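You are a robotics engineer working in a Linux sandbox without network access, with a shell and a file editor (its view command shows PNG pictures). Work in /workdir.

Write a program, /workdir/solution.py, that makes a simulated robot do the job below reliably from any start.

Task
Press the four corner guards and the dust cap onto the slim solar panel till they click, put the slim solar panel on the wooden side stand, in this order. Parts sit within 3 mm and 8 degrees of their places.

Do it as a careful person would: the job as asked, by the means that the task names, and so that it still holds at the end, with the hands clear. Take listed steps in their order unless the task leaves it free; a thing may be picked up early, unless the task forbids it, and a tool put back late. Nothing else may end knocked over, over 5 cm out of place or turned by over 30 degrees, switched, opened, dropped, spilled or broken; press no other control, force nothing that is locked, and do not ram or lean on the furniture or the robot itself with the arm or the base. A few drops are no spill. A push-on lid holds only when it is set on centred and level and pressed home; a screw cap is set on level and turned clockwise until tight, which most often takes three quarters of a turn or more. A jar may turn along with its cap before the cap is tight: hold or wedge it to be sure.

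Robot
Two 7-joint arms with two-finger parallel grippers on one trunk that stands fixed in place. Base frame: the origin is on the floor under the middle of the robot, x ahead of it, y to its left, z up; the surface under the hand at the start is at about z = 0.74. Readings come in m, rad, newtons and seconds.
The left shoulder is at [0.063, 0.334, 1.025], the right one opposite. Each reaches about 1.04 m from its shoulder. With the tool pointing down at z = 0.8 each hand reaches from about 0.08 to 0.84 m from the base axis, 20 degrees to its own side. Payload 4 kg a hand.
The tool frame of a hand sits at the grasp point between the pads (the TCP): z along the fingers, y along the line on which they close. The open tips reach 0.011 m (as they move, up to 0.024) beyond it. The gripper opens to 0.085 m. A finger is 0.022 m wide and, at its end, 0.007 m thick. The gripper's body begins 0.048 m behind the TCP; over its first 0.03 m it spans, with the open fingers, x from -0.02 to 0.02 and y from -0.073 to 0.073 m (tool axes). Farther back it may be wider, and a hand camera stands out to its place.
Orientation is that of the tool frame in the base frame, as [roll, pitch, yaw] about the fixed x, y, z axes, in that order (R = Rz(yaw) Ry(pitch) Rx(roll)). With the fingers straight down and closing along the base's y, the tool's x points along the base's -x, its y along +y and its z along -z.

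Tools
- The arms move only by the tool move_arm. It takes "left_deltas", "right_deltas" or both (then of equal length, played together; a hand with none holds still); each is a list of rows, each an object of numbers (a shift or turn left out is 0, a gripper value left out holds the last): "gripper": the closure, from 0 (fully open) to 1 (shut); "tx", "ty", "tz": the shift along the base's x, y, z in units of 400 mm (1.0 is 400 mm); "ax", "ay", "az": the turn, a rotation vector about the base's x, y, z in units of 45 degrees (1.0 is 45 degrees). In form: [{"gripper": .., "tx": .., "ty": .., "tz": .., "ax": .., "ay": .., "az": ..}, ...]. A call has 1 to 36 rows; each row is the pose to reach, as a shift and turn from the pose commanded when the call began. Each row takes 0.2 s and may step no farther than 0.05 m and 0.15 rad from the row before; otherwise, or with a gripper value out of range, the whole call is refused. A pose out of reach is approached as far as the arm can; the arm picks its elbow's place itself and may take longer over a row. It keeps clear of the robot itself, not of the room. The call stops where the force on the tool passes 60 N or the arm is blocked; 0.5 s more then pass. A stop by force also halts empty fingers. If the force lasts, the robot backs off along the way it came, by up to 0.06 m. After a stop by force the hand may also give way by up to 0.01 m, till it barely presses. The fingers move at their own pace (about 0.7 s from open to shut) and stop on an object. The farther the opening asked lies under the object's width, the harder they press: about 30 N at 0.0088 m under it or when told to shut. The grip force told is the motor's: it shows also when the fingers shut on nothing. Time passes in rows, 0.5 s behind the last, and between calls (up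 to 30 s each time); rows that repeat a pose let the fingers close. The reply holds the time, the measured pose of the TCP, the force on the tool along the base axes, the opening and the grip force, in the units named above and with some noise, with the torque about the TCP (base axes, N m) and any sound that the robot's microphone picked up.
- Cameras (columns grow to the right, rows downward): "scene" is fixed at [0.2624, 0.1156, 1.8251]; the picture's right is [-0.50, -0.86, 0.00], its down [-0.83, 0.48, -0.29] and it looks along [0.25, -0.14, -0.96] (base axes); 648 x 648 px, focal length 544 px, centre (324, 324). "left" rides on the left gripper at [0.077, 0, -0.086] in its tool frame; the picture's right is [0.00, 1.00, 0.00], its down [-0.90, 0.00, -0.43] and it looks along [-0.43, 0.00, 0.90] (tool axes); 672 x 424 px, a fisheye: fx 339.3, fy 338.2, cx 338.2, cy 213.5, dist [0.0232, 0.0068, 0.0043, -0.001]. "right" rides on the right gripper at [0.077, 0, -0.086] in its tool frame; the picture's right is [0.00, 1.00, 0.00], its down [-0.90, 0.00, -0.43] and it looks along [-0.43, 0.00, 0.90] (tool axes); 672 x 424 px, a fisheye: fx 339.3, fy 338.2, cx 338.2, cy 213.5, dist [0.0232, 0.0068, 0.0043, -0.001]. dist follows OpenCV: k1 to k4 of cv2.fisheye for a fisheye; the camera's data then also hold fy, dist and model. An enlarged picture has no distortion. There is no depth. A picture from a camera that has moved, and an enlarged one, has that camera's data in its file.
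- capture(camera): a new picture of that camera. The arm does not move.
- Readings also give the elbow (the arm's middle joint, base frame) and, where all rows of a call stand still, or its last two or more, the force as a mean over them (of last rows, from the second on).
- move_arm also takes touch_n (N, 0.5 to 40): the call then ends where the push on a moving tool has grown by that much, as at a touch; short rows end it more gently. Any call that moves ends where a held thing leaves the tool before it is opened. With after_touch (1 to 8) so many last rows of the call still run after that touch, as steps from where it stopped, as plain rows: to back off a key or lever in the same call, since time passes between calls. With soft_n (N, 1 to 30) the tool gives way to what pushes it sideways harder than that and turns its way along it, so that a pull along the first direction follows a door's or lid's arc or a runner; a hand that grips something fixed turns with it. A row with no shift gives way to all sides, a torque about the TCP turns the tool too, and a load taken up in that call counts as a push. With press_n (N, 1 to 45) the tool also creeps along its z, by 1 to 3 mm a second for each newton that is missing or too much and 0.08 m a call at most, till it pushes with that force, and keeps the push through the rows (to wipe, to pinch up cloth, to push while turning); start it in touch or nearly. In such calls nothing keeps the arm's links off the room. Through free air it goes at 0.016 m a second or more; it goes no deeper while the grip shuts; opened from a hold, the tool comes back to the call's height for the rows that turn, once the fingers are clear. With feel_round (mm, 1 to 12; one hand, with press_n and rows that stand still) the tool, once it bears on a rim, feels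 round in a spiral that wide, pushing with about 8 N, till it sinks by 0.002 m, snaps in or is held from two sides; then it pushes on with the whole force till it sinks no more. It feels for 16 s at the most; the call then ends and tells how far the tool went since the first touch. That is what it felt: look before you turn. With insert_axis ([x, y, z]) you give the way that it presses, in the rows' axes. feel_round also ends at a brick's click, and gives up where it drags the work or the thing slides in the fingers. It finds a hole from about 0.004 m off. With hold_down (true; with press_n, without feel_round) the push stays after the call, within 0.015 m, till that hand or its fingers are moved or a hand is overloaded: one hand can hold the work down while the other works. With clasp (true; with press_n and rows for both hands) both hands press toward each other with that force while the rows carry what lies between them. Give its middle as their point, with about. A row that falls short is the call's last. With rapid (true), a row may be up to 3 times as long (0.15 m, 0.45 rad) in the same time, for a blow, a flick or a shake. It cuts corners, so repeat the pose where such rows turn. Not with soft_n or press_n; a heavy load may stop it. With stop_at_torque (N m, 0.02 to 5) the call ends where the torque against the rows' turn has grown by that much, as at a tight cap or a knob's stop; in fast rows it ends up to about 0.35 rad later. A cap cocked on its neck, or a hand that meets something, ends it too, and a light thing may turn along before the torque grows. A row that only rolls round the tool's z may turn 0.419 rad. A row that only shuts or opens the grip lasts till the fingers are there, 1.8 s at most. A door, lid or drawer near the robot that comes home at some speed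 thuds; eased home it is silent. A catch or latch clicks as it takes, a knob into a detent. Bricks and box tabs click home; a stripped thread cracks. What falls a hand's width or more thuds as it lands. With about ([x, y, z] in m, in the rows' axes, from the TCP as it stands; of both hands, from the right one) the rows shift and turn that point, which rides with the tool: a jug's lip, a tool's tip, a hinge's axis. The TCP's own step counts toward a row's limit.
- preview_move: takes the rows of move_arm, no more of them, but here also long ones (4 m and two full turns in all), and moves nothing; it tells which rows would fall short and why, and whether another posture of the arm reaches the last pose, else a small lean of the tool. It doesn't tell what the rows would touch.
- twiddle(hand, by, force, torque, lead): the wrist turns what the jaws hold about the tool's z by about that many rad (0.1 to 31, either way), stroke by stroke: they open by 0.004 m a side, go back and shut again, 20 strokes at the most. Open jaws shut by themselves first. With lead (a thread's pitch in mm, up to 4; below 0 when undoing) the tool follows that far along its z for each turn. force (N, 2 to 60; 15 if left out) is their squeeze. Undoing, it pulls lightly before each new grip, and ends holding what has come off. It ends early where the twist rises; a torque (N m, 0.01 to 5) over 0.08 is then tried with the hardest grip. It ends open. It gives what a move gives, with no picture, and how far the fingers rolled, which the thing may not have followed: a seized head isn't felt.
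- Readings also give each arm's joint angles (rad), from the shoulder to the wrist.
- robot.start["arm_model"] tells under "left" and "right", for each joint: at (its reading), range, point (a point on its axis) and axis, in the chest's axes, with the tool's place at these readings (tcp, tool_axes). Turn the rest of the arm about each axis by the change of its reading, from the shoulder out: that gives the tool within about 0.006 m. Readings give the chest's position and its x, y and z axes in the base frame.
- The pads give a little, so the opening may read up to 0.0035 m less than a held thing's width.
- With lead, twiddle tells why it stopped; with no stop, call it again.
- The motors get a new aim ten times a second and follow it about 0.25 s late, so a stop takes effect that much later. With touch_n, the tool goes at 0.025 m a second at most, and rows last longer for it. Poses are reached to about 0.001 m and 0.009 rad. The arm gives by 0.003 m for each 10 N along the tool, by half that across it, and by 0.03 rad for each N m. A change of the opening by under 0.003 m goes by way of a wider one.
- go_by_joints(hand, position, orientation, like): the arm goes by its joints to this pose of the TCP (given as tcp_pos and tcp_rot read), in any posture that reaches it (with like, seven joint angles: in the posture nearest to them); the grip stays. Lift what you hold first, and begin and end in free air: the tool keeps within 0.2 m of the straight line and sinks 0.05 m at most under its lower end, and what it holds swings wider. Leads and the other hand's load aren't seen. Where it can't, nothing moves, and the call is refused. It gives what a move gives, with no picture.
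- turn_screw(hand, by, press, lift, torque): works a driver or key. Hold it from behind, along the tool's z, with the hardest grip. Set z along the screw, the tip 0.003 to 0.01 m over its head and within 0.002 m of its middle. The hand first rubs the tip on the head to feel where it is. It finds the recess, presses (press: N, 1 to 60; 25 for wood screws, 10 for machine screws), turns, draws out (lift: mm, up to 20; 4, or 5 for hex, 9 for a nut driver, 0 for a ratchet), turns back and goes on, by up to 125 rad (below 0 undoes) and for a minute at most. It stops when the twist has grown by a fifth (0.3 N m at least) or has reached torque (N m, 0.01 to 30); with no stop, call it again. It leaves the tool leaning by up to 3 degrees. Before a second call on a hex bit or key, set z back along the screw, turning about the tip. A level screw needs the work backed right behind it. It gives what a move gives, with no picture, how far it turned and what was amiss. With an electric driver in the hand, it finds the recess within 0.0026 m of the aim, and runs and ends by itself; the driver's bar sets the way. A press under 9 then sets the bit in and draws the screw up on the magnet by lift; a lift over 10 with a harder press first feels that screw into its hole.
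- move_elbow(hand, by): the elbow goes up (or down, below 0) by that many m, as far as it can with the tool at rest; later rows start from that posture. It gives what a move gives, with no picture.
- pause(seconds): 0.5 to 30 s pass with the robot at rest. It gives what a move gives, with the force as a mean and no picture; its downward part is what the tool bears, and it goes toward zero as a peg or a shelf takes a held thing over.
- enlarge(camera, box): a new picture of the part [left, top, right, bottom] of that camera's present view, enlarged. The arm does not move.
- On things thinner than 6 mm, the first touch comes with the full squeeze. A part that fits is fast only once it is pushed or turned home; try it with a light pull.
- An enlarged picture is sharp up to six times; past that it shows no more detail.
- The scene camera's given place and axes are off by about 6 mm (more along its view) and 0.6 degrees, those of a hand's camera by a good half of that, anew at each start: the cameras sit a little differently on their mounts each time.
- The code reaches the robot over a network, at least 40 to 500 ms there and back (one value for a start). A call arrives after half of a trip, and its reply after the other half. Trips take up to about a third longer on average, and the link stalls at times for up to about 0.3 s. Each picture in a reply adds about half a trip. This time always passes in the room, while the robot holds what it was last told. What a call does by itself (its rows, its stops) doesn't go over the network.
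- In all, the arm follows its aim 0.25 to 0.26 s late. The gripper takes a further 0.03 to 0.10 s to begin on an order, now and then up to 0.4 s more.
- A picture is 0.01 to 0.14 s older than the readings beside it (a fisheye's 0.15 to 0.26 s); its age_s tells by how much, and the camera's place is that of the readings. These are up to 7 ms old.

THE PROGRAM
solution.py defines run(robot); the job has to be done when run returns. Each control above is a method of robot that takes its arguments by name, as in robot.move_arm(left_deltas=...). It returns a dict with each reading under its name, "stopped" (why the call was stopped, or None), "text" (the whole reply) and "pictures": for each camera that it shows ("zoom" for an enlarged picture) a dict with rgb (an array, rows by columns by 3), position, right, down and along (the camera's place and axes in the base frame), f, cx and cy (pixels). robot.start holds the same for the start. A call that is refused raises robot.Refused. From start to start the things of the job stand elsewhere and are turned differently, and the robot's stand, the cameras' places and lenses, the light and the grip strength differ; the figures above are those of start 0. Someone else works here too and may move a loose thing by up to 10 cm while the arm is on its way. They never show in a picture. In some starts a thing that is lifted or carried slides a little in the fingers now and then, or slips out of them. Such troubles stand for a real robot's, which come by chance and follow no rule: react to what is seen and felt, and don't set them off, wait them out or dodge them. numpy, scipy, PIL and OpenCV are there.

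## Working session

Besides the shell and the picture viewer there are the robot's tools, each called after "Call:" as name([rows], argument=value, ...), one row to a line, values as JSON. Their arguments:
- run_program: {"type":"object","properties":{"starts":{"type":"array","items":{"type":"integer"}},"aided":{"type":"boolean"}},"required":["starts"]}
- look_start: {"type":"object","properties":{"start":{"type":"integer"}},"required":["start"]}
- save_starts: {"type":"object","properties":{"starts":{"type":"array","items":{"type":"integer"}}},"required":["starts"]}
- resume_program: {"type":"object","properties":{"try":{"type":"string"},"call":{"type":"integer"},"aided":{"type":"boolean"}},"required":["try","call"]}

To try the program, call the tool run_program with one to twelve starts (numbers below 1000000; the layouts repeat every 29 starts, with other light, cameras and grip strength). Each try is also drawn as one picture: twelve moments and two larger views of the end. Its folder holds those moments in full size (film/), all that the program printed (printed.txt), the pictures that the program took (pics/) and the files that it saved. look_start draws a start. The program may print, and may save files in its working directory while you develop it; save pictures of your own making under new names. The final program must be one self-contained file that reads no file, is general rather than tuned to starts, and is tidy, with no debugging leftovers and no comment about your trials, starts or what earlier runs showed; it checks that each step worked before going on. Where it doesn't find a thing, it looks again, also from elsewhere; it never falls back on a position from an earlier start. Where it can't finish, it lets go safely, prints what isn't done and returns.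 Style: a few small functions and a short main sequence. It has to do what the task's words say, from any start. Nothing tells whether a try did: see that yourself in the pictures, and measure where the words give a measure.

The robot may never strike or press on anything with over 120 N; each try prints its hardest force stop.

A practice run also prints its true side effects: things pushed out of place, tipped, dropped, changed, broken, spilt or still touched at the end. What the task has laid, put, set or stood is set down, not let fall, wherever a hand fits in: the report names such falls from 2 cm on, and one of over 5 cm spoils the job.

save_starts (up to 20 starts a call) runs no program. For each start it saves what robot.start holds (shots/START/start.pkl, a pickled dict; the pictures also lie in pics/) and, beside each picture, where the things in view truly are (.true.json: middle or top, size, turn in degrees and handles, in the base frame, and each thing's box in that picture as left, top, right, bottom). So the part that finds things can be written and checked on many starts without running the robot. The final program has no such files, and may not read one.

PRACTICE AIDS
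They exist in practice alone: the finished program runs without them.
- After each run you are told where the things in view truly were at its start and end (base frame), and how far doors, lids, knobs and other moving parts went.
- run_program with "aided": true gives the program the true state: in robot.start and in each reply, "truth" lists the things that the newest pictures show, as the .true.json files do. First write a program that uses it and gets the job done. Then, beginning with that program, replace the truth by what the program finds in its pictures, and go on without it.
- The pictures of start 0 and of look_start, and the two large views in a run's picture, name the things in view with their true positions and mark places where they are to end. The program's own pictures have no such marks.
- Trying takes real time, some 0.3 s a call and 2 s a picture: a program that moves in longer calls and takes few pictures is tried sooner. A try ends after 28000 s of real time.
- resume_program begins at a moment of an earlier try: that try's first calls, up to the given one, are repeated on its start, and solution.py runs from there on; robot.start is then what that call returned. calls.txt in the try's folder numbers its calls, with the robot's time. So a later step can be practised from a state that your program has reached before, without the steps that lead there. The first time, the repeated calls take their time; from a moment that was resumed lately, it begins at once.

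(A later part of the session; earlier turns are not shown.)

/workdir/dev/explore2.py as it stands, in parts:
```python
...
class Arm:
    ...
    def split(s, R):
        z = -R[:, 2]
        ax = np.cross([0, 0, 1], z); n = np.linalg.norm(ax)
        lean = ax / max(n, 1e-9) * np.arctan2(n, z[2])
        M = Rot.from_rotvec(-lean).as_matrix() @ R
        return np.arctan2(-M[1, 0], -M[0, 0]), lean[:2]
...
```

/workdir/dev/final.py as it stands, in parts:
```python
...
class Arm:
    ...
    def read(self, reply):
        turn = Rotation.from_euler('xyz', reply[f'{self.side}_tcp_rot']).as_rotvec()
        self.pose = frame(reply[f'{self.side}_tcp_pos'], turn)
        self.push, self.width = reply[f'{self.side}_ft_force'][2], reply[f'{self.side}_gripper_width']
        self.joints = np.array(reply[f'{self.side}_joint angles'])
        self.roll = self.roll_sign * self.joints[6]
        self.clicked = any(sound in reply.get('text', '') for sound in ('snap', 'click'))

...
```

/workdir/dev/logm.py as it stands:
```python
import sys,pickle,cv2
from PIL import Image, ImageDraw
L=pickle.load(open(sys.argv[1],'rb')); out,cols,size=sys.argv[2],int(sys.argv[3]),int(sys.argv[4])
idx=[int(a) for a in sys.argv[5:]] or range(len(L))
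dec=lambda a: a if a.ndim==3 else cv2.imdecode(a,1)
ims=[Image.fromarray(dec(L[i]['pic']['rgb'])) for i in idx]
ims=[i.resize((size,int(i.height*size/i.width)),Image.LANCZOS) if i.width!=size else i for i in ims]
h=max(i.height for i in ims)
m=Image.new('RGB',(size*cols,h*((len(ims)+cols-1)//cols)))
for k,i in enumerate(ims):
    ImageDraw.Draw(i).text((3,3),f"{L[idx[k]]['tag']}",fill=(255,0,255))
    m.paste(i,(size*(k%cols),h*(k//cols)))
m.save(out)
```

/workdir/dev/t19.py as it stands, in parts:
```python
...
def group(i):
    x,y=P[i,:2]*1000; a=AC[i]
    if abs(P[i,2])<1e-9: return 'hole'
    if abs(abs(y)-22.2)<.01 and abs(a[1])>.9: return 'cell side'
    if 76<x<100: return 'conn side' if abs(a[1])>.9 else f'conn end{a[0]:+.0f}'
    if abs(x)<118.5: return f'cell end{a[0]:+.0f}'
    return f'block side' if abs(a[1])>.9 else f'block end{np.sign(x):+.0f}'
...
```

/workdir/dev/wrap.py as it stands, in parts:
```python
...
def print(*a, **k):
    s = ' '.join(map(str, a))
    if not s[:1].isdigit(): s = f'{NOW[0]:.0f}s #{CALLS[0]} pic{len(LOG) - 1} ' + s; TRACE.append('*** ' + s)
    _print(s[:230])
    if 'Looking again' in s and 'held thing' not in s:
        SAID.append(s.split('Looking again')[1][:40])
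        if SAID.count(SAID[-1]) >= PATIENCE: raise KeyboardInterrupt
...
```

Call:
run_program(starts=[127,128,129,134,135,136])

```text
start 127: the program ran to its end; ended at 1097 s after 553 calls; force stops 0; side effects: none; picture: runs/040_start127/film.png
truly, at the start (base frame, m): corner guard middle [0.423, 0.297, 0.754], turned 62.0 degrees; corner guard middle [0.36, 0.081, 0.754], turned 160.0 degrees; corner guard middle [0.555, 0.332, 0.754], turned -73.0 degrees; corner guard middle [0.677, 0.236, 0.754], turned -87.0 degrees; dust cap middle [0.42, 0.06, 0.748], turned 80.0 degrees; slim solar panel middle [0.606, 0.046, 0.757], turned 120.0 degrees; wooden side stand top [0.518, -0.247, 0.764], turned -90.0 degrees; leaflet middle [0.83, 0.082, 0.873], turned -90.0 degrees; spring plunger middle [0.518, -0.497, 0.773], turned -90.0 degrees; spring plunger middle [0.568, -0.497, 0.773], turned -90.0 degrees; spring plunger middle [0.468, -0.497, 0.773], turned -90.0 degrees; spring plunger middle [0.618, -0.497, 0.773], turned -90.0 degrees; plunger holder middle [0.518, -0.497, 0.748], turned -90.0 degrees; spring plunger middle [0.418, -0.497, 0.773], turned -90.0 degrees
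truly, at the end (base frame, m): corner guard middle [0.489, -0.157, 0.792], turned 173.0 degrees; corner guard middle [0.519, 0.098, 0.766], turned 82.0 degrees; corner guard middle [0.524, -0.16, 0.798], turned -97.0 degrees; corner guard middle [0.554, 0.094, 0.772], turned -6.0 degrees; dust cap middle [0.531, 0.056, 0.781], turned -108.0 degrees; slim solar panel middle [0.523, -0.032, 0.776], turned 83.0 degrees; wooden side stand top [0.518, -0.247, 0.764], turned -90.0 degrees; spring plunger middle [0.568, -0.497, 0.773], turned -90.0 degrees; spring plunger middle [0.518, -0.497, 0.773], turned -90.0 degrees; spring plunger middle [0.618, -0.497, 0.773], turned -90.0 degrees; spring plunger middle [0.468, -0.497, 0.773], turned -90.0 degrees; plunger holder middle [0.518, -0.497, 0.748], turned -90.0 degrees; spring plunger middle [0.418, -0.497, 0.773], turned -90.0 degrees
65s #33 brought to fixture in 1
79s #41 FALL [ 20.6 -41.6  16. ][  0.    0.  177.5]
79s #41 pic7 Looking again: harness.
124s #57   rests [495.5  76.9 772.8][-39.2  -0.   91.6]
168s #72 brought to fixture in 1
182s #81 FALL [-35.   -3.2  16. ][ 0.   0.  -1.3]
182s #81 pic15 Looking again: harness.
251s #112 brought to fixture in 1
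264s #121 FALL [-45.7 -48.7  16. ][ 0.   0.  -0.6]
264s #121 pic23 Looking again: harness.
312s #137   rests [498.7 138.9 770.6][ 26.1  -0.6 -86.6]
337s #154 brought to fixture in 1
573s #339 brought to stand in 1
588s #347 FALL [-288.1   28.4   16. ][0.  0.  7.6]
588s #347 pic56 Looking again: harness.
631s #362   rests [548.3  42.8 774.1][ -2.4  -6.  -82.1]
655s #376 brought to stand in 1
677s #387 FALL [-124.3   24.3   16. ][ 0.   0.  -2.9]
677s #387 pic64 Looking again: harness.
757s #419 brought to stand in 1
774s #430 FALL [-212.1    8.9   16. ][  0.    0.  175.2]
774s #430 pic72 Looking again: harness.
820s #446   rests [523.1 -32.5 797.5][-8.6  5.4 83.2]
830s #451 pic78 Looking again: the fingers missed the solar panel.
878s #468   rests [523.3 -32.5 798.1][-8.8  5.6 83.2]
887s #473 pic84 Looking again: the fingers missed the solar panel.
936s #490   rests [522.7 -32.3 797.2][-8.8  5.2 83.2]
947s #496 pic90 Looking again: the fingers missed the solar panel.
994s #513   rests [522.7 -32.3 797.6][-8.8  5.4 83.2]
1004s #518 pic96 Looking again: the fingers missed the solar panel.
1054s #535   rests [522.4 -32.3 797.4][-9.   5.3 83.2]
1065s #541 pic102 Looking again: the fingers missed the solar panel.
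aborted

start 128: the program ran to its end; ended at 960 s after 562 calls; force stops 0; side effects: none; picture: runs/040_start128/film.png
truly, at the start (base frame, m): corner guard middle [0.652, 0.055, 0.754], turned 74.0 degrees; corner guard middle [0.69, 0.24, 0.754], turned -91.0 degrees; corner guard middle [0.37, -0.247, 0.754], turned -146.0 degrees; corner guard middle [0.339, -0.15, 0.754], turned -174.0 degrees; dust cap middle [0.408, -0.081, 0.748], turned 44.0 degrees; slim solar panel middle [0.479, 0.184, 0.753], turned -131.0 degrees; wooden side stand top [0.518, -0.347, 0.764], turned -90.0 degrees; spring plunger middle [0.468, -0.597, 0.773], turned -90.0 degrees; spring plunger middle [0.518, -0.597, 0.773], turned -90.0 degrees; spring plunger middle [0.418, -0.597, 0.773], turned -90.0 degrees; spring plunger middle [0.568, -0.597, 0.773], turned -90.0 degrees; black plug middle [0.654, 0.544, 0.746], turned -90.0 degrees; plunger holder middle [0.518, -0.597, 0.748], turned -90.0 degrees
truly, at the end (base frame, m): corner guard middle [0.537, -0.219, 0.784], turned -1.0 degrees; corner guard middle [0.502, -0.22, 0.784], turned 90.0 degrees; corner guard middle [0.538, -0.477, 0.784], turned -90.0 degrees; corner guard middle [0.502, -0.477, 0.784], turned 180.0 degrees; dust cap middle [0.52, -0.436, 0.791], turned 45.0 degrees; slim solar panel middle [0.52, -0.348, 0.777], turned -90.0 degrees; wooden side stand top [0.518, -0.347, 0.764], turned -90.0 degrees; spring plunger middle [0.418, -0.597, 0.773], turned -90.0 degrees; spring plunger middle [0.468, -0.597, 0.773], turned -90.0 degrees; spring plunger middle [0.518, -0.597, 0.773], turned -90.0 degrees; spring plunger middle [0.568, -0.597, 0.773], turned -90.0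 degrees; plunger holder middle [0.518, -0.597, 0.748], turned -90.0 degrees; spring plunger middle [0.618, -0.597, 0.773], turned -90.0 degrees; black plug middle [0.654, 0.544, 0.746], turned -90.0 degrees; union nut middle [0.403, -0.746, 0.747], turned 90.0 degrees
67s #30 brought to fixture in 1
81s #39 FALL [-30.7 -49.4  16. ][0.  0.  0.7]
81s #39 pic7 Looking again: harness.
126s #55   rests [491.8  29.7 770.2][ 26.5  -0.4 -94.3]
174s #90 brought to fixture in 1
189s #100 FALL [-25.8 -18.6  16. ][0.  0.  0.4]
189s #100 pic17 Looking again: harness.
255s #131 brought to fixture in 1
270s #140 FALL [-17.8 -91.   16. ][0.  0.  0.4]
270s #140 pic25 Looking again: harness.
342s #171 brought to fixture in 1
582s #365 brought to stand in 1
596s #373 FALL [-176.4   35.3   16. ][0.  0.  3.7]
596s #373 pic58 Looking again: harness.
668s #409 brought to stand in 1
685s #421 FALL [-135.5  -13.7   16. ][ 0.   0.  -1.8]
685s #421 pic66 Looking again: harness.
782s #473 brought to stand in 1
799s #485 FALL [-220.6   -6.6   16. ][0. 0. 0.]
799s #485 pic76 Looking again: harness.
844s #500   rests [ 508.3 -125.4  778.7][  9.9  -6.4 -89.8]
870s #518 brought to stand in 1
885s #527 FALL [-280.8   29.9   16. ][ 0.   0.  -8.6]
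885s #527 pic84 Looking again: harness.
931s #542   rests [549.6 -62.9 773.4][ -0.1  -6.2 -99.9]
956s #559 brought to stand in 1
956s #559 pic92 Done: all five parts have clicked in, and the panel lies on the stand.

start 129: the program ran to its end; ended at 1186 s after 658 calls; force stops 0; side effects: none; picture: runs/040_start129/film.png
truly, at the start (base frame, m): corner guard middle [0.788, 0.294, 0.754], turned -176.0 degrees; corner guard middle [0.64, 0.213, 0.754], turned 168.0 degrees; corner guard middle [0.742, 0.033, 0.754], turned -121.0 degrees; corner guard middle [0.483, -0.196, 0.754], turned -70.0 degrees; dust cap middle [0.467, 0.025, 0.748], turned 64.0 degrees; slim solar panel middle [0.464, 0.211, 0.753], turned 78.0 degrees; wooden side stand top [0.618, -0.347, 0.764], turned -90.0 degrees
truly, at the end (base frame, m): corner guard middle [0.598, -0.476, 0.785], turned 178.0 degrees; corner guard middle [0.601, -0.219, 0.784], turned 90.0 degrees; corner guard middle [0.637, -0.219, 0.784], turned -1.0 degrees; corner guard middle [0.634, -0.477, 0.784], turned -90.0 degrees; dust cap middle [0.618, -0.26, 0.791], turned 63.0 degrees; slim solar panel middle [0.618, -0.348, 0.777], turned 89.0 degrees; wooden side stand top [0.618, -0.347, 0.764], turned -90.0 degrees; spring plunger middle [0.518, -0.597, 0.773], turned -90.0 degrees; spring plunger middle [0.568, -0.597, 0.773], turned -90.0 degrees; spring plunger middle [0.618, -0.597, 0.773], turned -90.0 degrees; plunger holder middle [0.618, -0.597, 0.748], turned -90.0 degrees; spring plunger middle [0.668, -0.597, 0.773], turned -90.0 degrees
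68s #33 brought to fixture in 1
91s #45 FALL [  4.1 -50.2  16. ][  0.    0.  174.3]
91s #45 pic7 Looking again: harness.
134s #60   rests [589.2  -2.4 771.2][-30.4  -0.3  89.7]
158s #75 brought to fixture in 1
180s #86 FALL [ 15.8 -34.3  16. ][  0.    0.  179.5]
180s #86 pic15 Looking again: harness.
271s #134 brought to fixture in 1
293s #145 FALL [ 57.8 -83.5  16. ][   0.    0. -180.]
293s #145 pic25 Looking again: harness.
338s #160   rests [577.7 -61.2 768.2][ 0.5  4.  88.8]
366s #180 brought to fixture in 1
542s #304 pic48 Looking again: the right arm stopped short: stopped in row 7 (right hand): the held thing left the tool; the commanded pose is now the measured one.
588s #319 brought to fixture in 1
762s #456 brought to stand in 1
778s #465 FALL [-182.3   37.6   16. ][  0.    0.  178.6]
778s #465 pic69 Looking again: harness.
842s #495 pic75 Looking again: the right hand does not reach its place.
916s #531 brought to stand in 2
932s #540 FALL [-143.6    0.5   16. ][   0.     0.  -178.9]
932s #540 pic83 Looking again: harness.
1002s #571 brought to stand in 1
1016s #580 FALL [-69.2 -19.8  16. ][  0.    0.  173.1]
1016s #580 pic91 Looking again: harness.
1087s #610 brought to stand in 1
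1104s #620 FALL [-283.     0.7   16. ][  0.    0.  177.6]
1104s #620 pic99 Looking again: harness.
1152s #636   rests [618.8 -61.6 772. ][-6.   4.4 85.3]
1181s #655 brought to stand in 1
1181s #655 pic107 Done: all five parts have clicked in, and the panel lies on the stand.

start 134: the program ran to its end; ended at 1190 s after 599 calls; force stops 0; side effects: none; picture: runs/040_start134/film.png
truly, at the start (base frame, m): corner guard middle [0.531, 0.261, 0.754], turned -92.0 degrees; corner guard middle [0.532, 0.119, 0.754], turned -151.0 degrees; corner guard middle [0.776, 0.209, 0.754], turned 29.0 degrees; corner guard middle [0.563, -0.171, 0.754], turned 164.0 degrees; dust cap middle [0.467, -0.003, 0.748], turned 10.0 degrees; slim solar panel middle [0.652, -0.011, 0.757], turned -170.0 degrees; wooden side stand top [0.618, -0.397, 0.764], turned -90.0 degrees
truly, at the end (base frame, m): corner guard middle [0.64, -0.269, 0.784], turned -1.0 degrees; corner guard middle [0.604, -0.269, 0.784], turned 89.0 degrees; corner guard middle [0.636, -0.527, 0.784], turned -91.0 degrees; corner guard middle [0.6, -0.526, 0.784], turned 179.0 degrees; dust cap middle [0.619, -0.486, 0.791], turned 8.0 degrees; slim solar panel middle [0.62, -0.398, 0.777], turned -91.0 degrees; wooden side stand top [0.618, -0.397, 0.764], turned -90.0 degrees; spring plunger middle [0.518, -0.647, 0.773], turned -90.0 degrees; spring plunger middle [0.568, -0.647, 0.773], turned -90.0 degrees; spring plunger middle [0.618, -0.647, 0.773], turned -90.0 degrees; plunger holder middle [0.618, -0.647, 0.748], turned -90.0 degrees; spring plunger middle [0.668, -0.647, 0.773], turned -90.0 degrees
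76s #32 brought to fixture in 1
94s #41 FALL [  47.2 -114.3   16. ][ 0.  0. -6.]
94s #41 pic7 Looking again: harness.
144s #57   rests [561.4 -97.4 771.4][   4.5   -4.5 -100.2]
170s #72 brought to fixture in 1
188s #81 FALL [ -14.7 -136.6   16. ][ 0.   0.  12.1]
188s #81 pic15 Looking again: harness.
269s #115 brought to fixture in 1
284s #123 FALL [ 11.6 -40.1  16. ][ 0.   0.  -5.2]
284s #123 pic23 Looking again: harness.
364s #156 brought to fixture in 1
740s #399 brought to stand in 1
762s #411 FALL [-73.1   9.5  16. ][ 0.  0. -2.]
762s #411 pic59 Looking again: harness.
873s #460 brought to stand in 1
891s #470 FALL [-112.1   29.7   16. ][0.  0.  0.8]
891s #470 pic69 Looking again: harness.
977s #505 brought to stand in 1
995s #515 FALL [-69.4 -12.9  16. ][0.  0.  3.1]
995s #515 pic77 Looking again: harness.
1079s #550 brought to stand in 1
1097s #559 FALL [-160.6   31.6   16. ][ 0.   0.  -6.8]
1097s #559 pic85 Looking again: harness.
1183s #596 brought to stand in 1
1183s #596 pic93 Done: all five parts have clicked in, and the panel lies on the stand.

start 135: the program ran to its end; ended at 369 s after 131 calls; force stops 0; side effects: none; picture: runs/040_start135/film.png
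truly, at the start (base frame, m): corner guard middle [0.532, 0.311, 0.754], turned 43.0 degrees; corner guard middle [0.602, 0.38, 0.754], turned -43.0 degrees; corner guard middle [0.492, 0.223, 0.754], turned -174.0 degrees; corner guard middle [0.755, 0.275, 0.754], turned -37.0 degrees; dust cap middle [0.558, 0.231, 0.748], turned -100.0 degrees; slim solar panel middle [0.612, 0.1, 0.757], turned -173.0 degrees; wooden side stand top [0.618, -0.247, 0.764], turned -90.0 degrees; black plug middle [0.754, 0.644, 0.746], turned -90.0 degrees
truly, at the end (base frame, m): corner guard middle [0.532, 0.311, 0.754], turned 43.0 degrees; corner guard middle [0.602, 0.38, 0.754], turned -43.0 degrees; corner guard middle [0.492, 0.223, 0.754], turned -174.0 degrees; corner guard middle [0.755, 0.275, 0.754], turned -37.0 degrees; dust cap middle [0.558, 0.231, 0.748], turned -100.0 degrees; slim solar panel middle [0.705, 0.151, 0.765], turned 90.0 degrees; wooden side stand top [0.618, -0.247, 0.764], turned -90.0 degrees; spring plunger middle [0.518, -0.497, 0.773], turned -90.0 degrees; spring plunger middle [0.568, -0.497, 0.773], turned -90.0 degrees; spring plunger middle [0.618, -0.497, 0.773], turned -90.0 degrees; spring plunger middle [0.668, -0.497, 0.773], turned -90.0 degrees; plunger holder middle [0.618, -0.497, 0.748], turned -90.0 degrees; spring plunger middle [0.718, -0.497, 0.773], turned -90.0 degrees
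68s #32 brought to fixture in 1
84s #42 FALL [-49.5  40.2  16. ][   0.     0.  -179.1]
84s #42 pic7 Looking again: harness.
130s #58   rests [701.6 152.8 770.6][24.9 -0.7 89.5]
130s #58 pic13 Looking again: the panel is out of reach.
180s #74   rests [701.8 152.7 770.7][25.  -0.8 89.5]
180s #74 pic19 Looking again: the panel is out of reach.
230s #89   rests [702.  152.6 770.6][24.8 -0.8 89.5]
230s #89 pic25 Looking again: the panel is out of reach.
282s #105   rests [701.8 152.8 770.6][24.9 -0.7 89.5]
282s #105 pic31 Looking again: the panel is out of reach.
334s #121   rests [701.8 152.5 770.6][24.8 -0.7 89.5]
334s #121 pic37 Looking again: the panel is out of reach.
aborted

start 136: the program ran to its end; ended at 1092 s after 573 calls; force stops 0; side effects: none; picture: runs/040_start136/film.png
truly, at the start (base frame, m): corner guard middle [0.498, -0.004, 0.754], turned 12.0 degrees; corner guard middle [0.691, 0.196, 0.754], turned 91.0 degrees; corner guard middle [0.51, -0.063, 0.754], turned -162.0 degrees; corner guard middle [0.477, 0.091, 0.754], turned -33.0 degrees; dust cap middle [0.844, 0.048, 0.748], turned 110.0 degrees; slim solar panel middle [0.658, -0.052, 0.777], turned -90.0 degrees; wooden side stand top [0.618, -0.397, 0.764], turned -90.0 degrees; leaflet middle [0.831, -0.232, 0.873], turned -96.0 degrees
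truly, at the end (base frame, m): corner guard middle [0.601, -0.526, 0.784], turned -180.0 degrees; corner guard middle [0.6, -0.268, 0.784], turned 90.0 degrees; corner guard middle [0.636, -0.526, 0.784], turned -89.0 degrees; corner guard middle [0.636, -0.268, 0.784], turned 0.0 degrees; dust cap middle [0.618, -0.485, 0.791], turned -160.0 degrees; slim solar panel middle [0.618, -0.397, 0.777], turned -90.0 degrees; wooden side stand top [0.618, -0.397, 0.764], turned -90.0 degrees; spring plunger middle [0.518, -0.647, 0.773], turned -90.0 degrees; spring plunger middle [0.568, -0.647, 0.773], turned -90.0 degrees; spring plunger middle [0.618, -0.647, 0.773], turned -90.0 degrees; plunger holder middle [0.618, -0.647, 0.748], turned -90.0 degrees; spring plunger middle [0.668, -0.647, 0.773], turned -90.0 degrees
38s #15 brought to fixture in 1
62s #28 FALL [-127.3   12.8   16. ][ 0.   0.  -7.7]
62s #28 pic5 Looking again: harness.
106s #43   rests [663.3  73.9 784.7][ -0.7   1.8 -97.5]
129s #58 brought to fixture in 1
144s #67 FALL [ 76.5 -95.1  16. ][0.  0.  0.3]
144s #67 pic13 Looking again: harness.
190s #83   rests [ 553.9 -123.   771.7][  0.7  -5.4 -94.3]
217s #101 brought to fixture in 1
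241s #114 FALL [ -51.1 -104.9   16. ][  0.    0.  -29.4]
241s #114 pic21 Looking again: harness.
314s #147 brought to fixture in 1
456s #250 pic44 Looking again: no loose corner guard is in sight.
506s #265 brought to fixture in 1
548s #294 feel True
607s #327 pic55 Looking again: the fingers missed the dust cap.
654s #343 brought to fixture in 1
728s #400 brought to stand in 1
745s #410 FALL [-276.4   48.2   16. ][0.  0.  5.7]
745s #410 pic68 Looking again: harness.
793s #425   rests [ 665.4 -117.8  775. ][ -2.3  -6.4 -83.9]
819s #442 brought to stand in 1
834s #451 FALL [-79.6   0.   16. ][0.  0.  5.7]
834s #451 pic76 Looking again: harness.
907s #482 brought to stand in 1
925s #494 FALL [-83.2  24.6  16. ][ 0.  0. -8.]
925s #494 pic84 Looking again: harness.
995s #526 brought to stand in 1
1014s #538 FALL [-235.5   44.7   16. ][ 0.   0.  -1.5]
1014s #538 pic92 Looking again: harness.
1087s #570 brought to stand in 1
1087s #570 pic100 Done: all five parts have clicked in, and the panel lies on the stand.
```

```bash
cd /workdir && cat > dev/t34.py <<'EOF'
import glob, re, numpy as np
Z=[]
for f in sorted(glob.glob('runs/03[2-9]*/trace.txt')+glob.glob('runs/04*/trace.txt')):
    for l in open(f):
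        if ' find_panel ' in l:
            a,b=re.findall(r'\[([^\]]*)\]',l)[:2]; a=np.array(a.split(),float); b=np.radians(np.array(b.split(),float))
            low=a[2]-16*np.cos(b[0])-143*abs(np.sin(b[1]))-29*abs(np.sin(b[0]))
            lev=abs(b[1])<0.03 and abs(b[0])<0.06
            Z.append((a[2]-16 if lev else low,lev,np.degrees(b[0]),np.degrees(b[1]),f[5:17]))
z=np.array([q[0] for q in Z]); lev=np.array([q[1] for q in Z])
e=np.arange(726,782,2)
for a,n,m in zip(e,np.histogram(z[lev],e)[0],np.histogram(z[~lev],e)[0]): print(a,n,m)
print([(round(q[0]),round(q[2],1),round(q[3],1),q[4]) for q in Z if (not q[1] and q[0]>748) or (q[1] and 748<q[0]<757)])
EOF
python3 dev/t34.py; grep -A12 '#58 pic13' runs/040_start135/trace.txt | head -3 | cut -c1-150; sed -n '/#465 FALL/,/#495 pic75/p' runs/040_start129/trace.txt | grep -v -E 'pattern|fit_panel' | tail -22 | cut -c1-200
```

```text
726 0 5
728 0 0
730 1 0
732 0 0
734 0 1
736 3 9
738 10 6
740 5 8
742 4 8
744 4 7
746 4 5
748 3 2
750 3 1
752 2 0
754 0 1
756 16 0
758 27 0
760 57 0
762 209 0
764 201 0
766 94 0
768 47 0
770 42 0
772 16 0
774 7 0
776 6 0
778 0 0
[(750, np.float64(-0.3), np.float64(-0.4), '032_start512'), (752, np.float64(0.1), np.float64(-0.5), '032_start87/'), (756, np.float64(-0.2), np.float64(-0.5), '033_start91/'), (757, np.float64(0.0), np.float64(-0.6), '033_start91/'), (756, np.float64(-0.1), np.float64(-0.4), '033_start91/'), (757, np.float64(0.2), np.float64(0.3), '033_start91/'), (750, np.float64(-0.1), np.float64(-0.6), '034_start105'), (756, np.float64(0.0), np.float64(-0.2), '034_start113'), (756, np.float64(-0.1), np.float64(0.3), '034_start113'), (757, np.float64(0.1), np.float64(-0.2), '034_start113'), (756, np.float64(0.2), np.float64(-0.8), '034_start113'), (756, np.float64(-0.1), np.float64(-0.5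), '036_start91/'), (757, np.float64(0.0), np.float64(-0.6), '036_start91/'), (756, np.float64(0.0), np.float64(-0.4), '036_start91/'), (757, np.float64(0.2), np.float64(0.2), '036_start91/'), (749, np.float64(-1.0), np.float64(4.8), '039_start131'), (750, np.float64(0.3), np.float64(-0.4), '039_start137'), (751, np.float64(21.4), np.float64(-0.2), '039_start137'), (749, np.float64(14.8), np.float64(2.0), '039_start137'), (748, np.float64(0.3), np.float64(-0.1), '040_start127'), (753, np.float64(0.2), np.float64(-0.4), '040_start134'), (748, np.float64(-0.3), np.float64(-0.3), '040_start134'), (751, np.float64(0.4), np.float64(-0.4), '040_start135'), (756, np.float64(-0.7), np.float64(1.8), '040_start136')]
*** 130s #58 pic13 Looking again: the panel is out of reach.
133s #59    mv l 2 [678.3 122.2 939.8] [-179.8    0.1   -1.6] F [0.5, -0.1, -0.9] w 0.0847 0.1 q   
134s #60    mv r 2 [ 420.4 -450.1 1080.9] [ 179.7   -0.2 -111.2] F [0.3, 0.0, -0.1] w 0.0155 0.0 q   
820s #477    mv r 14 [ 592.7 -305.2  941.4] [179.8   0.2  -0.1] F [-0.1, 0.0, 0.0] w 0.0852 0.1 q [-0.0, 0.6, -0.1, 1.3, 0.1, 1.2, -0.1]  
820s #478   look 74 f 307
822s #479    mv r 7 [ 634.2 -116.5  957.9] [179.9   0.2  -2.8] F [-0.1, -0.2, -1.1] w 0.0852 0.1 q [0.3, 0.8, -0.1, 0.9, 0.1, 1.4, -0.4]  
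822s #480   look 75 f 487
822s #480 find_panel [ 656.1 -163.1  779.6][ 1.6 -0.  89.3]
827s #481    mv r 14 [ 656.  -162.5  833.1] [-179.9   -0.1   89.3] F [0.2, 0.1, -0.3] w 0.0764 0.0 q [0.1, 1.0, -0.4, 1.1, 0.4, 1.2, 1.1]  
828s #482    mv r 2 [ 656.2 -162.5  808.3] [-179.9   -0.1   89.3] F [-0.2, -0.4, -0.6] w 0.076 0.1 q   
829s #483    mv r 1 [ 655.9 -162.6  808.3] [-180.    -0.1   89.3] F [-0.6, 0.5, 0.3] w 0.076 0.1 q   
830s #484    mv r 1 [ 655.8 -163.9  807.1] [-179.9   -0.1   89.3] F [0.4, 0.7, 0.4] w 0.076 0.1 q   
831s #485    mv r 1 [ 655.7 -162.4  807.3] [-180.    -0.1   89.3] F [-0.3, 0.3, -1.2] w 0.076 0.0 q   
831s #486    mv r 1 [ 656.9 -163.9  806.9] [-179.9   -0.1   89.3] F [0.3, -0.3, 0.0] w 0.076 0.1 q   
833s #487    mv r 5 [ 656.8 -163.3  784.6] [-179.9   -0.1   89.3] F [-0.1, -0.1, -0.7] w 0.0767 0.0 q   
835s #488    mv r 2 [ 656.7 -163.3  784.9] [-179.9   -0.1   89.3] F [-1.0, 0.3, -0.4] w 0.0581 19.7 q   
836s #489    mv r 2 [ 656.2 -162.9  800.5] [-179.9   -0.1   89.3] F [0.2, 0.1, -3.1] w 0.0581 19.3 q   
836s #489 picked right solar panel [ 656.1 -163.1  780. ][ 0.   0.  89.3] grasp [ 0.  -0.   5.5][180.   0.  -0.]
838s #490    mv r 7 [ 619.9 -347.4  803.1] [179.7   0.2  90.1] F [1.9, 1.1, 2.8] w 0.0261 19.7 q [-0.3, 0.9, -0.4, 1.4, 0.4, 1.0, 1.3]  ['heard: pop']
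839s #491    mv r 1 [ 619.8 -347.4  803. ] [179.5   0.2  90.1] F [0.3, 1.0, 6.4] w 0.0256 19.4 q   ['heard: snap']
839s #492    mv r 1 [ 619.8 -347.3  803. ] [179.4   0.2  90.1] F [0.0, 2.1, 8.4] w 0.0256 19.7 q   
840s #493    mv r 1 [ 619.9 -347.3  803. ] [179.5   0.2  90.2] F [0.2, 1.5, 12.6] w 0.0256 19.8 q   
841s #494    mv r 1 [ 619.9 -347.3  803. ] [179.5  -0.1  90. ] F [-1.6, 0.6, 17.8] w 0.0256 19.6 q   
842s #495    mv r 1 [ 619.9 -347.3  803. ] [179.5   0.   90. ] F [-3.4, 1.3, 21.4] w 0.0256 19.6 q   
*** 842s #495 pic75 Looking again: the right hand does not reach its place.
```

```bash
cd /workdir && grep -h -o "heard: [a-z, ]*" runs/*/trace.txt | sort | uniq -c; grep -H "pop" runs/*/trace.txt | cut -c1-220; sed -n '/#495 pic75/,/#531 brought/p' runs/040_start129/trace.txt | grep -v -E 'pattern|fit_panel' | cut -c1-170 | (head -6; echo ...; grep -E 'find_panel|heard|look|picked'); python3 dev/logm.py runs/040_start129/log.pkl v/a.png 2 640 75 81 83 107
```

```text
      3 heard: pop
    620 heard: snap
      5 heard: thud
runs/021_start51/trace.txt:528s #320    mv l 11 [ 470.1 -194.2  807.5] [-179.5    0.5  -89.8] F [-0.4, 0.9, 2.9] w 0.0 20.0 q [0.7, 1.1, -0.5, 0.8, 0.5, 1.3, 0.4] stopped in row 11 (left hand): the held thing left the to
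runs/040_start129/trace.txt:838s #490    mv r 7 [ 619.9 -347.4  803.1] [179.7   0.2  90.1] F [1.9, 1.1, 2.8] w 0.0261 19.7 q [-0.3, 0.9, -0.4, 1.4, 0.4, 1.0, 1.3]  ['heard: pop']
runs/040_start129/trace.txt:845s #497    mv r 2 [ 620.4 -347.7  803. ] [179.5   0.   90.2] F [-0.2, 0.4, -0.3] w 0.0357 0.2 q   ['heard: pop']
*** 842s #495 pic75 Looking again: the right hand does not reach its place.
843s #496    mv l 2 [ 416.8  447.6 1080.1] [-179.9    0.5  108.3] F [0.0, -0.6, -0.7] w 0.0148 0.0 q   
845s #497    mv r 2 [ 620.4 -347.7  803. ] [179.5   0.   90.2] F [-0.2, 0.4, -0.3] w 0.0357 0.2 q   ['heard: pop']
846s #498    mv r 3 [ 616.7 -347.2  834.2] [-179.6   -0.1   90.2] F [-0.2, 0.5, -0.3] w 0.0357 0.1 q   
849s #499    mv r 14 [ 499.2 -219.5 1150. ] [-180.     0.  -179.7] F [0.1, 0.1, 1.1] w 0.0854 0.0 q [-0.3, 0.5, -1.0, 1.1, 0.4, 1.8, 2.6]  
857s #500    mv l 36 [ 499.   218.1 1148.7] [-179.9    0.4  179.4] F [0.3, -0.3, -0.2] w 0.0847 0.0 q [-0.3, 0.5, -1.1, 1.1, 0.5, 1.8, 2.5]  
...
```

View /workdir/v/a.png

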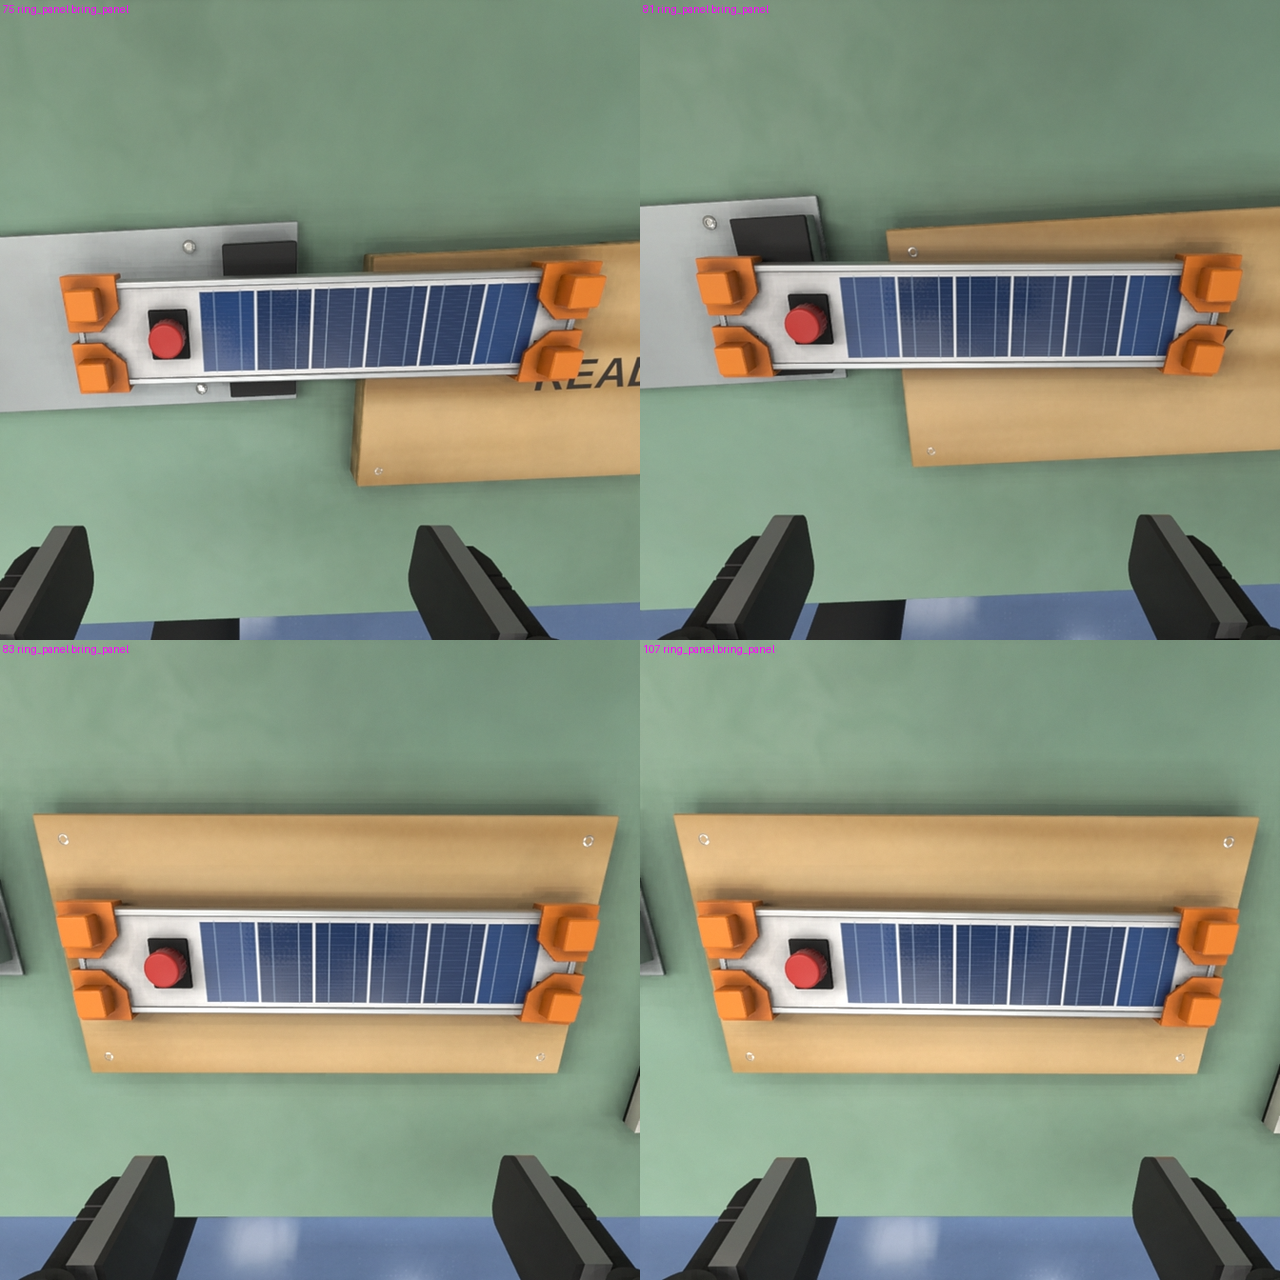

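```bash
cd /workdir && grep -B2 -A4 "heard: pop" runs/021_start51/trace.txt | cut -c1-260; grep -m1 -A60 "heard: pop" runs/021_start51/trace.txt | grep find_panel | head -2; python3 - <<'EOF'
import glob,re,numpy as np
F=[]
for f in sorted(glob.glob('runs/0[34]*/trace.txt')):
    L=open(f).read().split('\n'); last=None
    for i,l in enumerate(L):
        if ' picked ' in l: last=l
        if 'held thing left' in l and ' mv ' in l and last and 'solar' in last:
            nxt=next((m for m in L[i:] if 'find_panel' in m),'')
            print(f[5:17], re.findall(r'\[[^\]]*\]',last)[0], 'hand', l.split('mv')[1][:32], re.search(r'w [\d.]+',l).group(0), re.search(r'row \d+',l).group(0), '->', nxt.split('find_panel')[-1])
        if 'heard: snap' in l and ' mv ' in L[i-1]:
            F.append([float(m.split('F [')[1].split(']')[0].split(',')[2]) for m in (L[i-1],l)])
F=np.array(F); print(len(F), np.percentile(F,[5,50,95,100],axis=0).round(1))
EOF
grep -B5 -A3 'heard: snap' runs/037_start120/trace.txt | cut -c1-140 | tail -22
```

```text
525s #319    mv l 2 [507.2 146.3 802.7] [-179.7    0.3  -90.1] F [0.2, -0.9, -2.8] w 0.0579 24.8 q   
525s #319 picked left solar panel [508.  147.1 780. ][  0.   0. -90.] grasp [ 0.  -0.   5.5][180.   0.  -0.]
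528s #320    mv l 11 [ 470.1 -194.2  807.5] [-179.5    0.5  -89.8] F [-0.4, 0.9, 2.9] w 0.0 20.0 q [0.7, 1.1, -0.5, 0.8, 0.5, 1.3, 0.4] stopped in row 11 (left hand): the held thing left the tool; the commanded pose is now the measured one ['heard: pop', 'stop
*** 528s #320 pic48 Looking again: the left arm stopped short: stopped in row 11 (left hand): the held thing left the tool; the commanded pose is now the measured one.
529s #321    mv l 2 [ 469.5 -194.1  808.2] [-179.6    0.3  -89.9] F [-1.2, -0.5, 2.9] w 0.0102 0.0 q   
530s #322    mv l 2 [ 471.5 -192.9  833.4] [-179.5    0.5  -89.9] F [0.5, -0.2, -0.1] w 0.0102 0.1 q   
532s #323    mv r 2 [ 420.5 -446.7 1082.8] [-180.     0.1   17.1] F [0.4, 0.8, -0.7] w 0.0393 0.1 q   
572s #336 find_panel [482.3 -84.7 779.7][ -1.3  -0.  -98.4]
598s #354 find_panel [ 467.4 -194.9  779.7][ -1.3  -0.2 -89.9]
034_start107 [658.5 -49.6 780. ] hand  r 11 [ 619.3 -393.   805. ] [-1 w 0.0001 row 11 ->  [ 613.8 -365.6  779.3][ -1.2   0.2 -91.6]
039_start133 [606.3  40.7 780. ] hand  l 5 [604.7  14.9 803.3] [-180.  w 0.0001 row 2 ->  [606.9  43.  778.9][ -0.1  -0.3 -91.2]
039_start133 [606.9  43.  780. ] hand  r 4 [546.2   5.2 804.1] [179.9  w 0.0 row 4 ->  [573.4  21.6 778.2][ -0.2  -0.1 -89. ]
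039_start133 [608.1  42.6 780. ] hand  r 4 [608.1  58.2 805.3] [-179.7 w 0.0002 row 2 ->  [607.6  44.4 778.6][ 0.  -0.5 90.7]
039_start133 [612.6  44.  780. ] hand  r 3 [534.6 -24.7 811.5] [179.8  w 0.0 row 3 ->  [526.1 -25.  767.5][ -0.3  -5.6 -88.3]
039_start133 [612.6  44.  780. ] hand  l 2 [ 418.1  454.8 1078.7] [179 w 0.0141 row 1 ->  [526.1 -25.  767.5][ -0.3  -5.6 -88.3]
039_start137 [619.7  98.8 780. ] hand  l 6 [603.8 164.5 804. ] [-179.9 w 0.0001 row 3 ->  [618.3  98.8 782. ][ -0.3  -0.  -87.7]
039_start137 [618.3  98.8 780. ] hand  l 3 [615.6  96.8 803.3] [180.   w 0.0001 row 2 ->  [619.8  99.8 782.1][ -0.3  -0.1 -87.9]
300 [[-0.   1.4]
 [ 1.6  3. ]
 [ 9.6 11.1]
 [10.8 13.6]]
202s #118 press corner guard True
204s #119    mv l 2 [588.7 -81.  809.3] [-180.     0.   -90.5] F [0.4, 0.4, -0.3] w 0.0261 0.0 q   
--
240s #141    mv r 1 [626.6 -79.9 814.3] [-179.9    0.   179.9] F [0.2, -0.6, 0.0] w 0.0162 27.9 q   
241s #142    mv r 1 [626.5 -80.2 813.2] [-179.9    0.   179.9] F [-0.3, -0.2, -1.5] w 0.0162 27.9 q   
242s #143    mv r 1 [626.6 -80.2 811.6] [-179.9    0.   179.9] F [-0.9, -0.2, 0.8] w 0.0162 28.3 q   
243s #144    mv r 1 [626.5 -80.2 810. ] [-179.9    0.   179.9] F [-0.1, -0.6, 0.6] w 0.0162 28.7 q   
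244s #145    mv r 1 [626.6 -80.2 809.5] [-179.9    0.   179.9] F [-0.6, 0.2, 1.5] w 0.0162 27.8 q   
245s #146    mv r 1 [626.4 -80.3 808.6] [-179.9    0.   179.9] F [-0.5, -0.4, 1.4] w 0.0162 27.8 q   ['heard: snap']
246s #147    mv r 1 [626.3 -80.4 808.3] [-179.9   -0.1  179.9] F [-3.0, -1.1, 6.5] w 0.0162 28.1 q   
246s #147 press corner guard True
248s #148    mv r 2 [626.3 -80.5 808.2] [-179.9    0.   179.9] F [-0.2, 0.3, -0.5] w 0.0261 0.1 q   
--
284s #175    mv l 1 [609.3 -38.  812.2] [180.   -0.2 -90.4] F [-0.6, 0.5, 1.8] w 0.0184 27.9 q   
285s #176    mv l 1 [609.3 -38.  812.2] [-179.9   -0.2  -90.4] F [-0.6, 1.0, 2.7] w 0.0184 27.6 q   
286s #177    mv l 1 [609.3 -38.1 812.1] [-179.9   -0.2  -90.4] F [-2.0, 1.5, 5.4] w 0.0184 27.4 q   
287s #178    mv l 1 [609.3 -38.2 812. ] [-179.9   -0.2  -90.4] F [-2.6, 2.3, 7.1] w 0.0184 27.8 q   
288s #179    mv l 1 [609.3 -38.3 812. ] [-179.9   -0.2  -90.4] F [-3.1, 2.4, 9.6] w 0.0184 27.6 q   
289s #180    mv l 1 [609.  -38.1 811.3] [-179.9   -0.2  -90.4] F [-3.5, 3.3, 9.2] w 0.0184 27.6 q   ['heard: snap']
290s #181    mv l 1 [609.  -38.1 811.3] [-179.9   -0.2  -90.4] F [-4.2, 3.6, 11.0] w 0.0184 28.1 q   
290s #181 press dust cap True
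292s #182    mv l 2 [609.  -38.1 811.2] [180.   -0.2 -90.4] F [0.2, -0.5, -1.3] w 0.0284 0.0 q   
```

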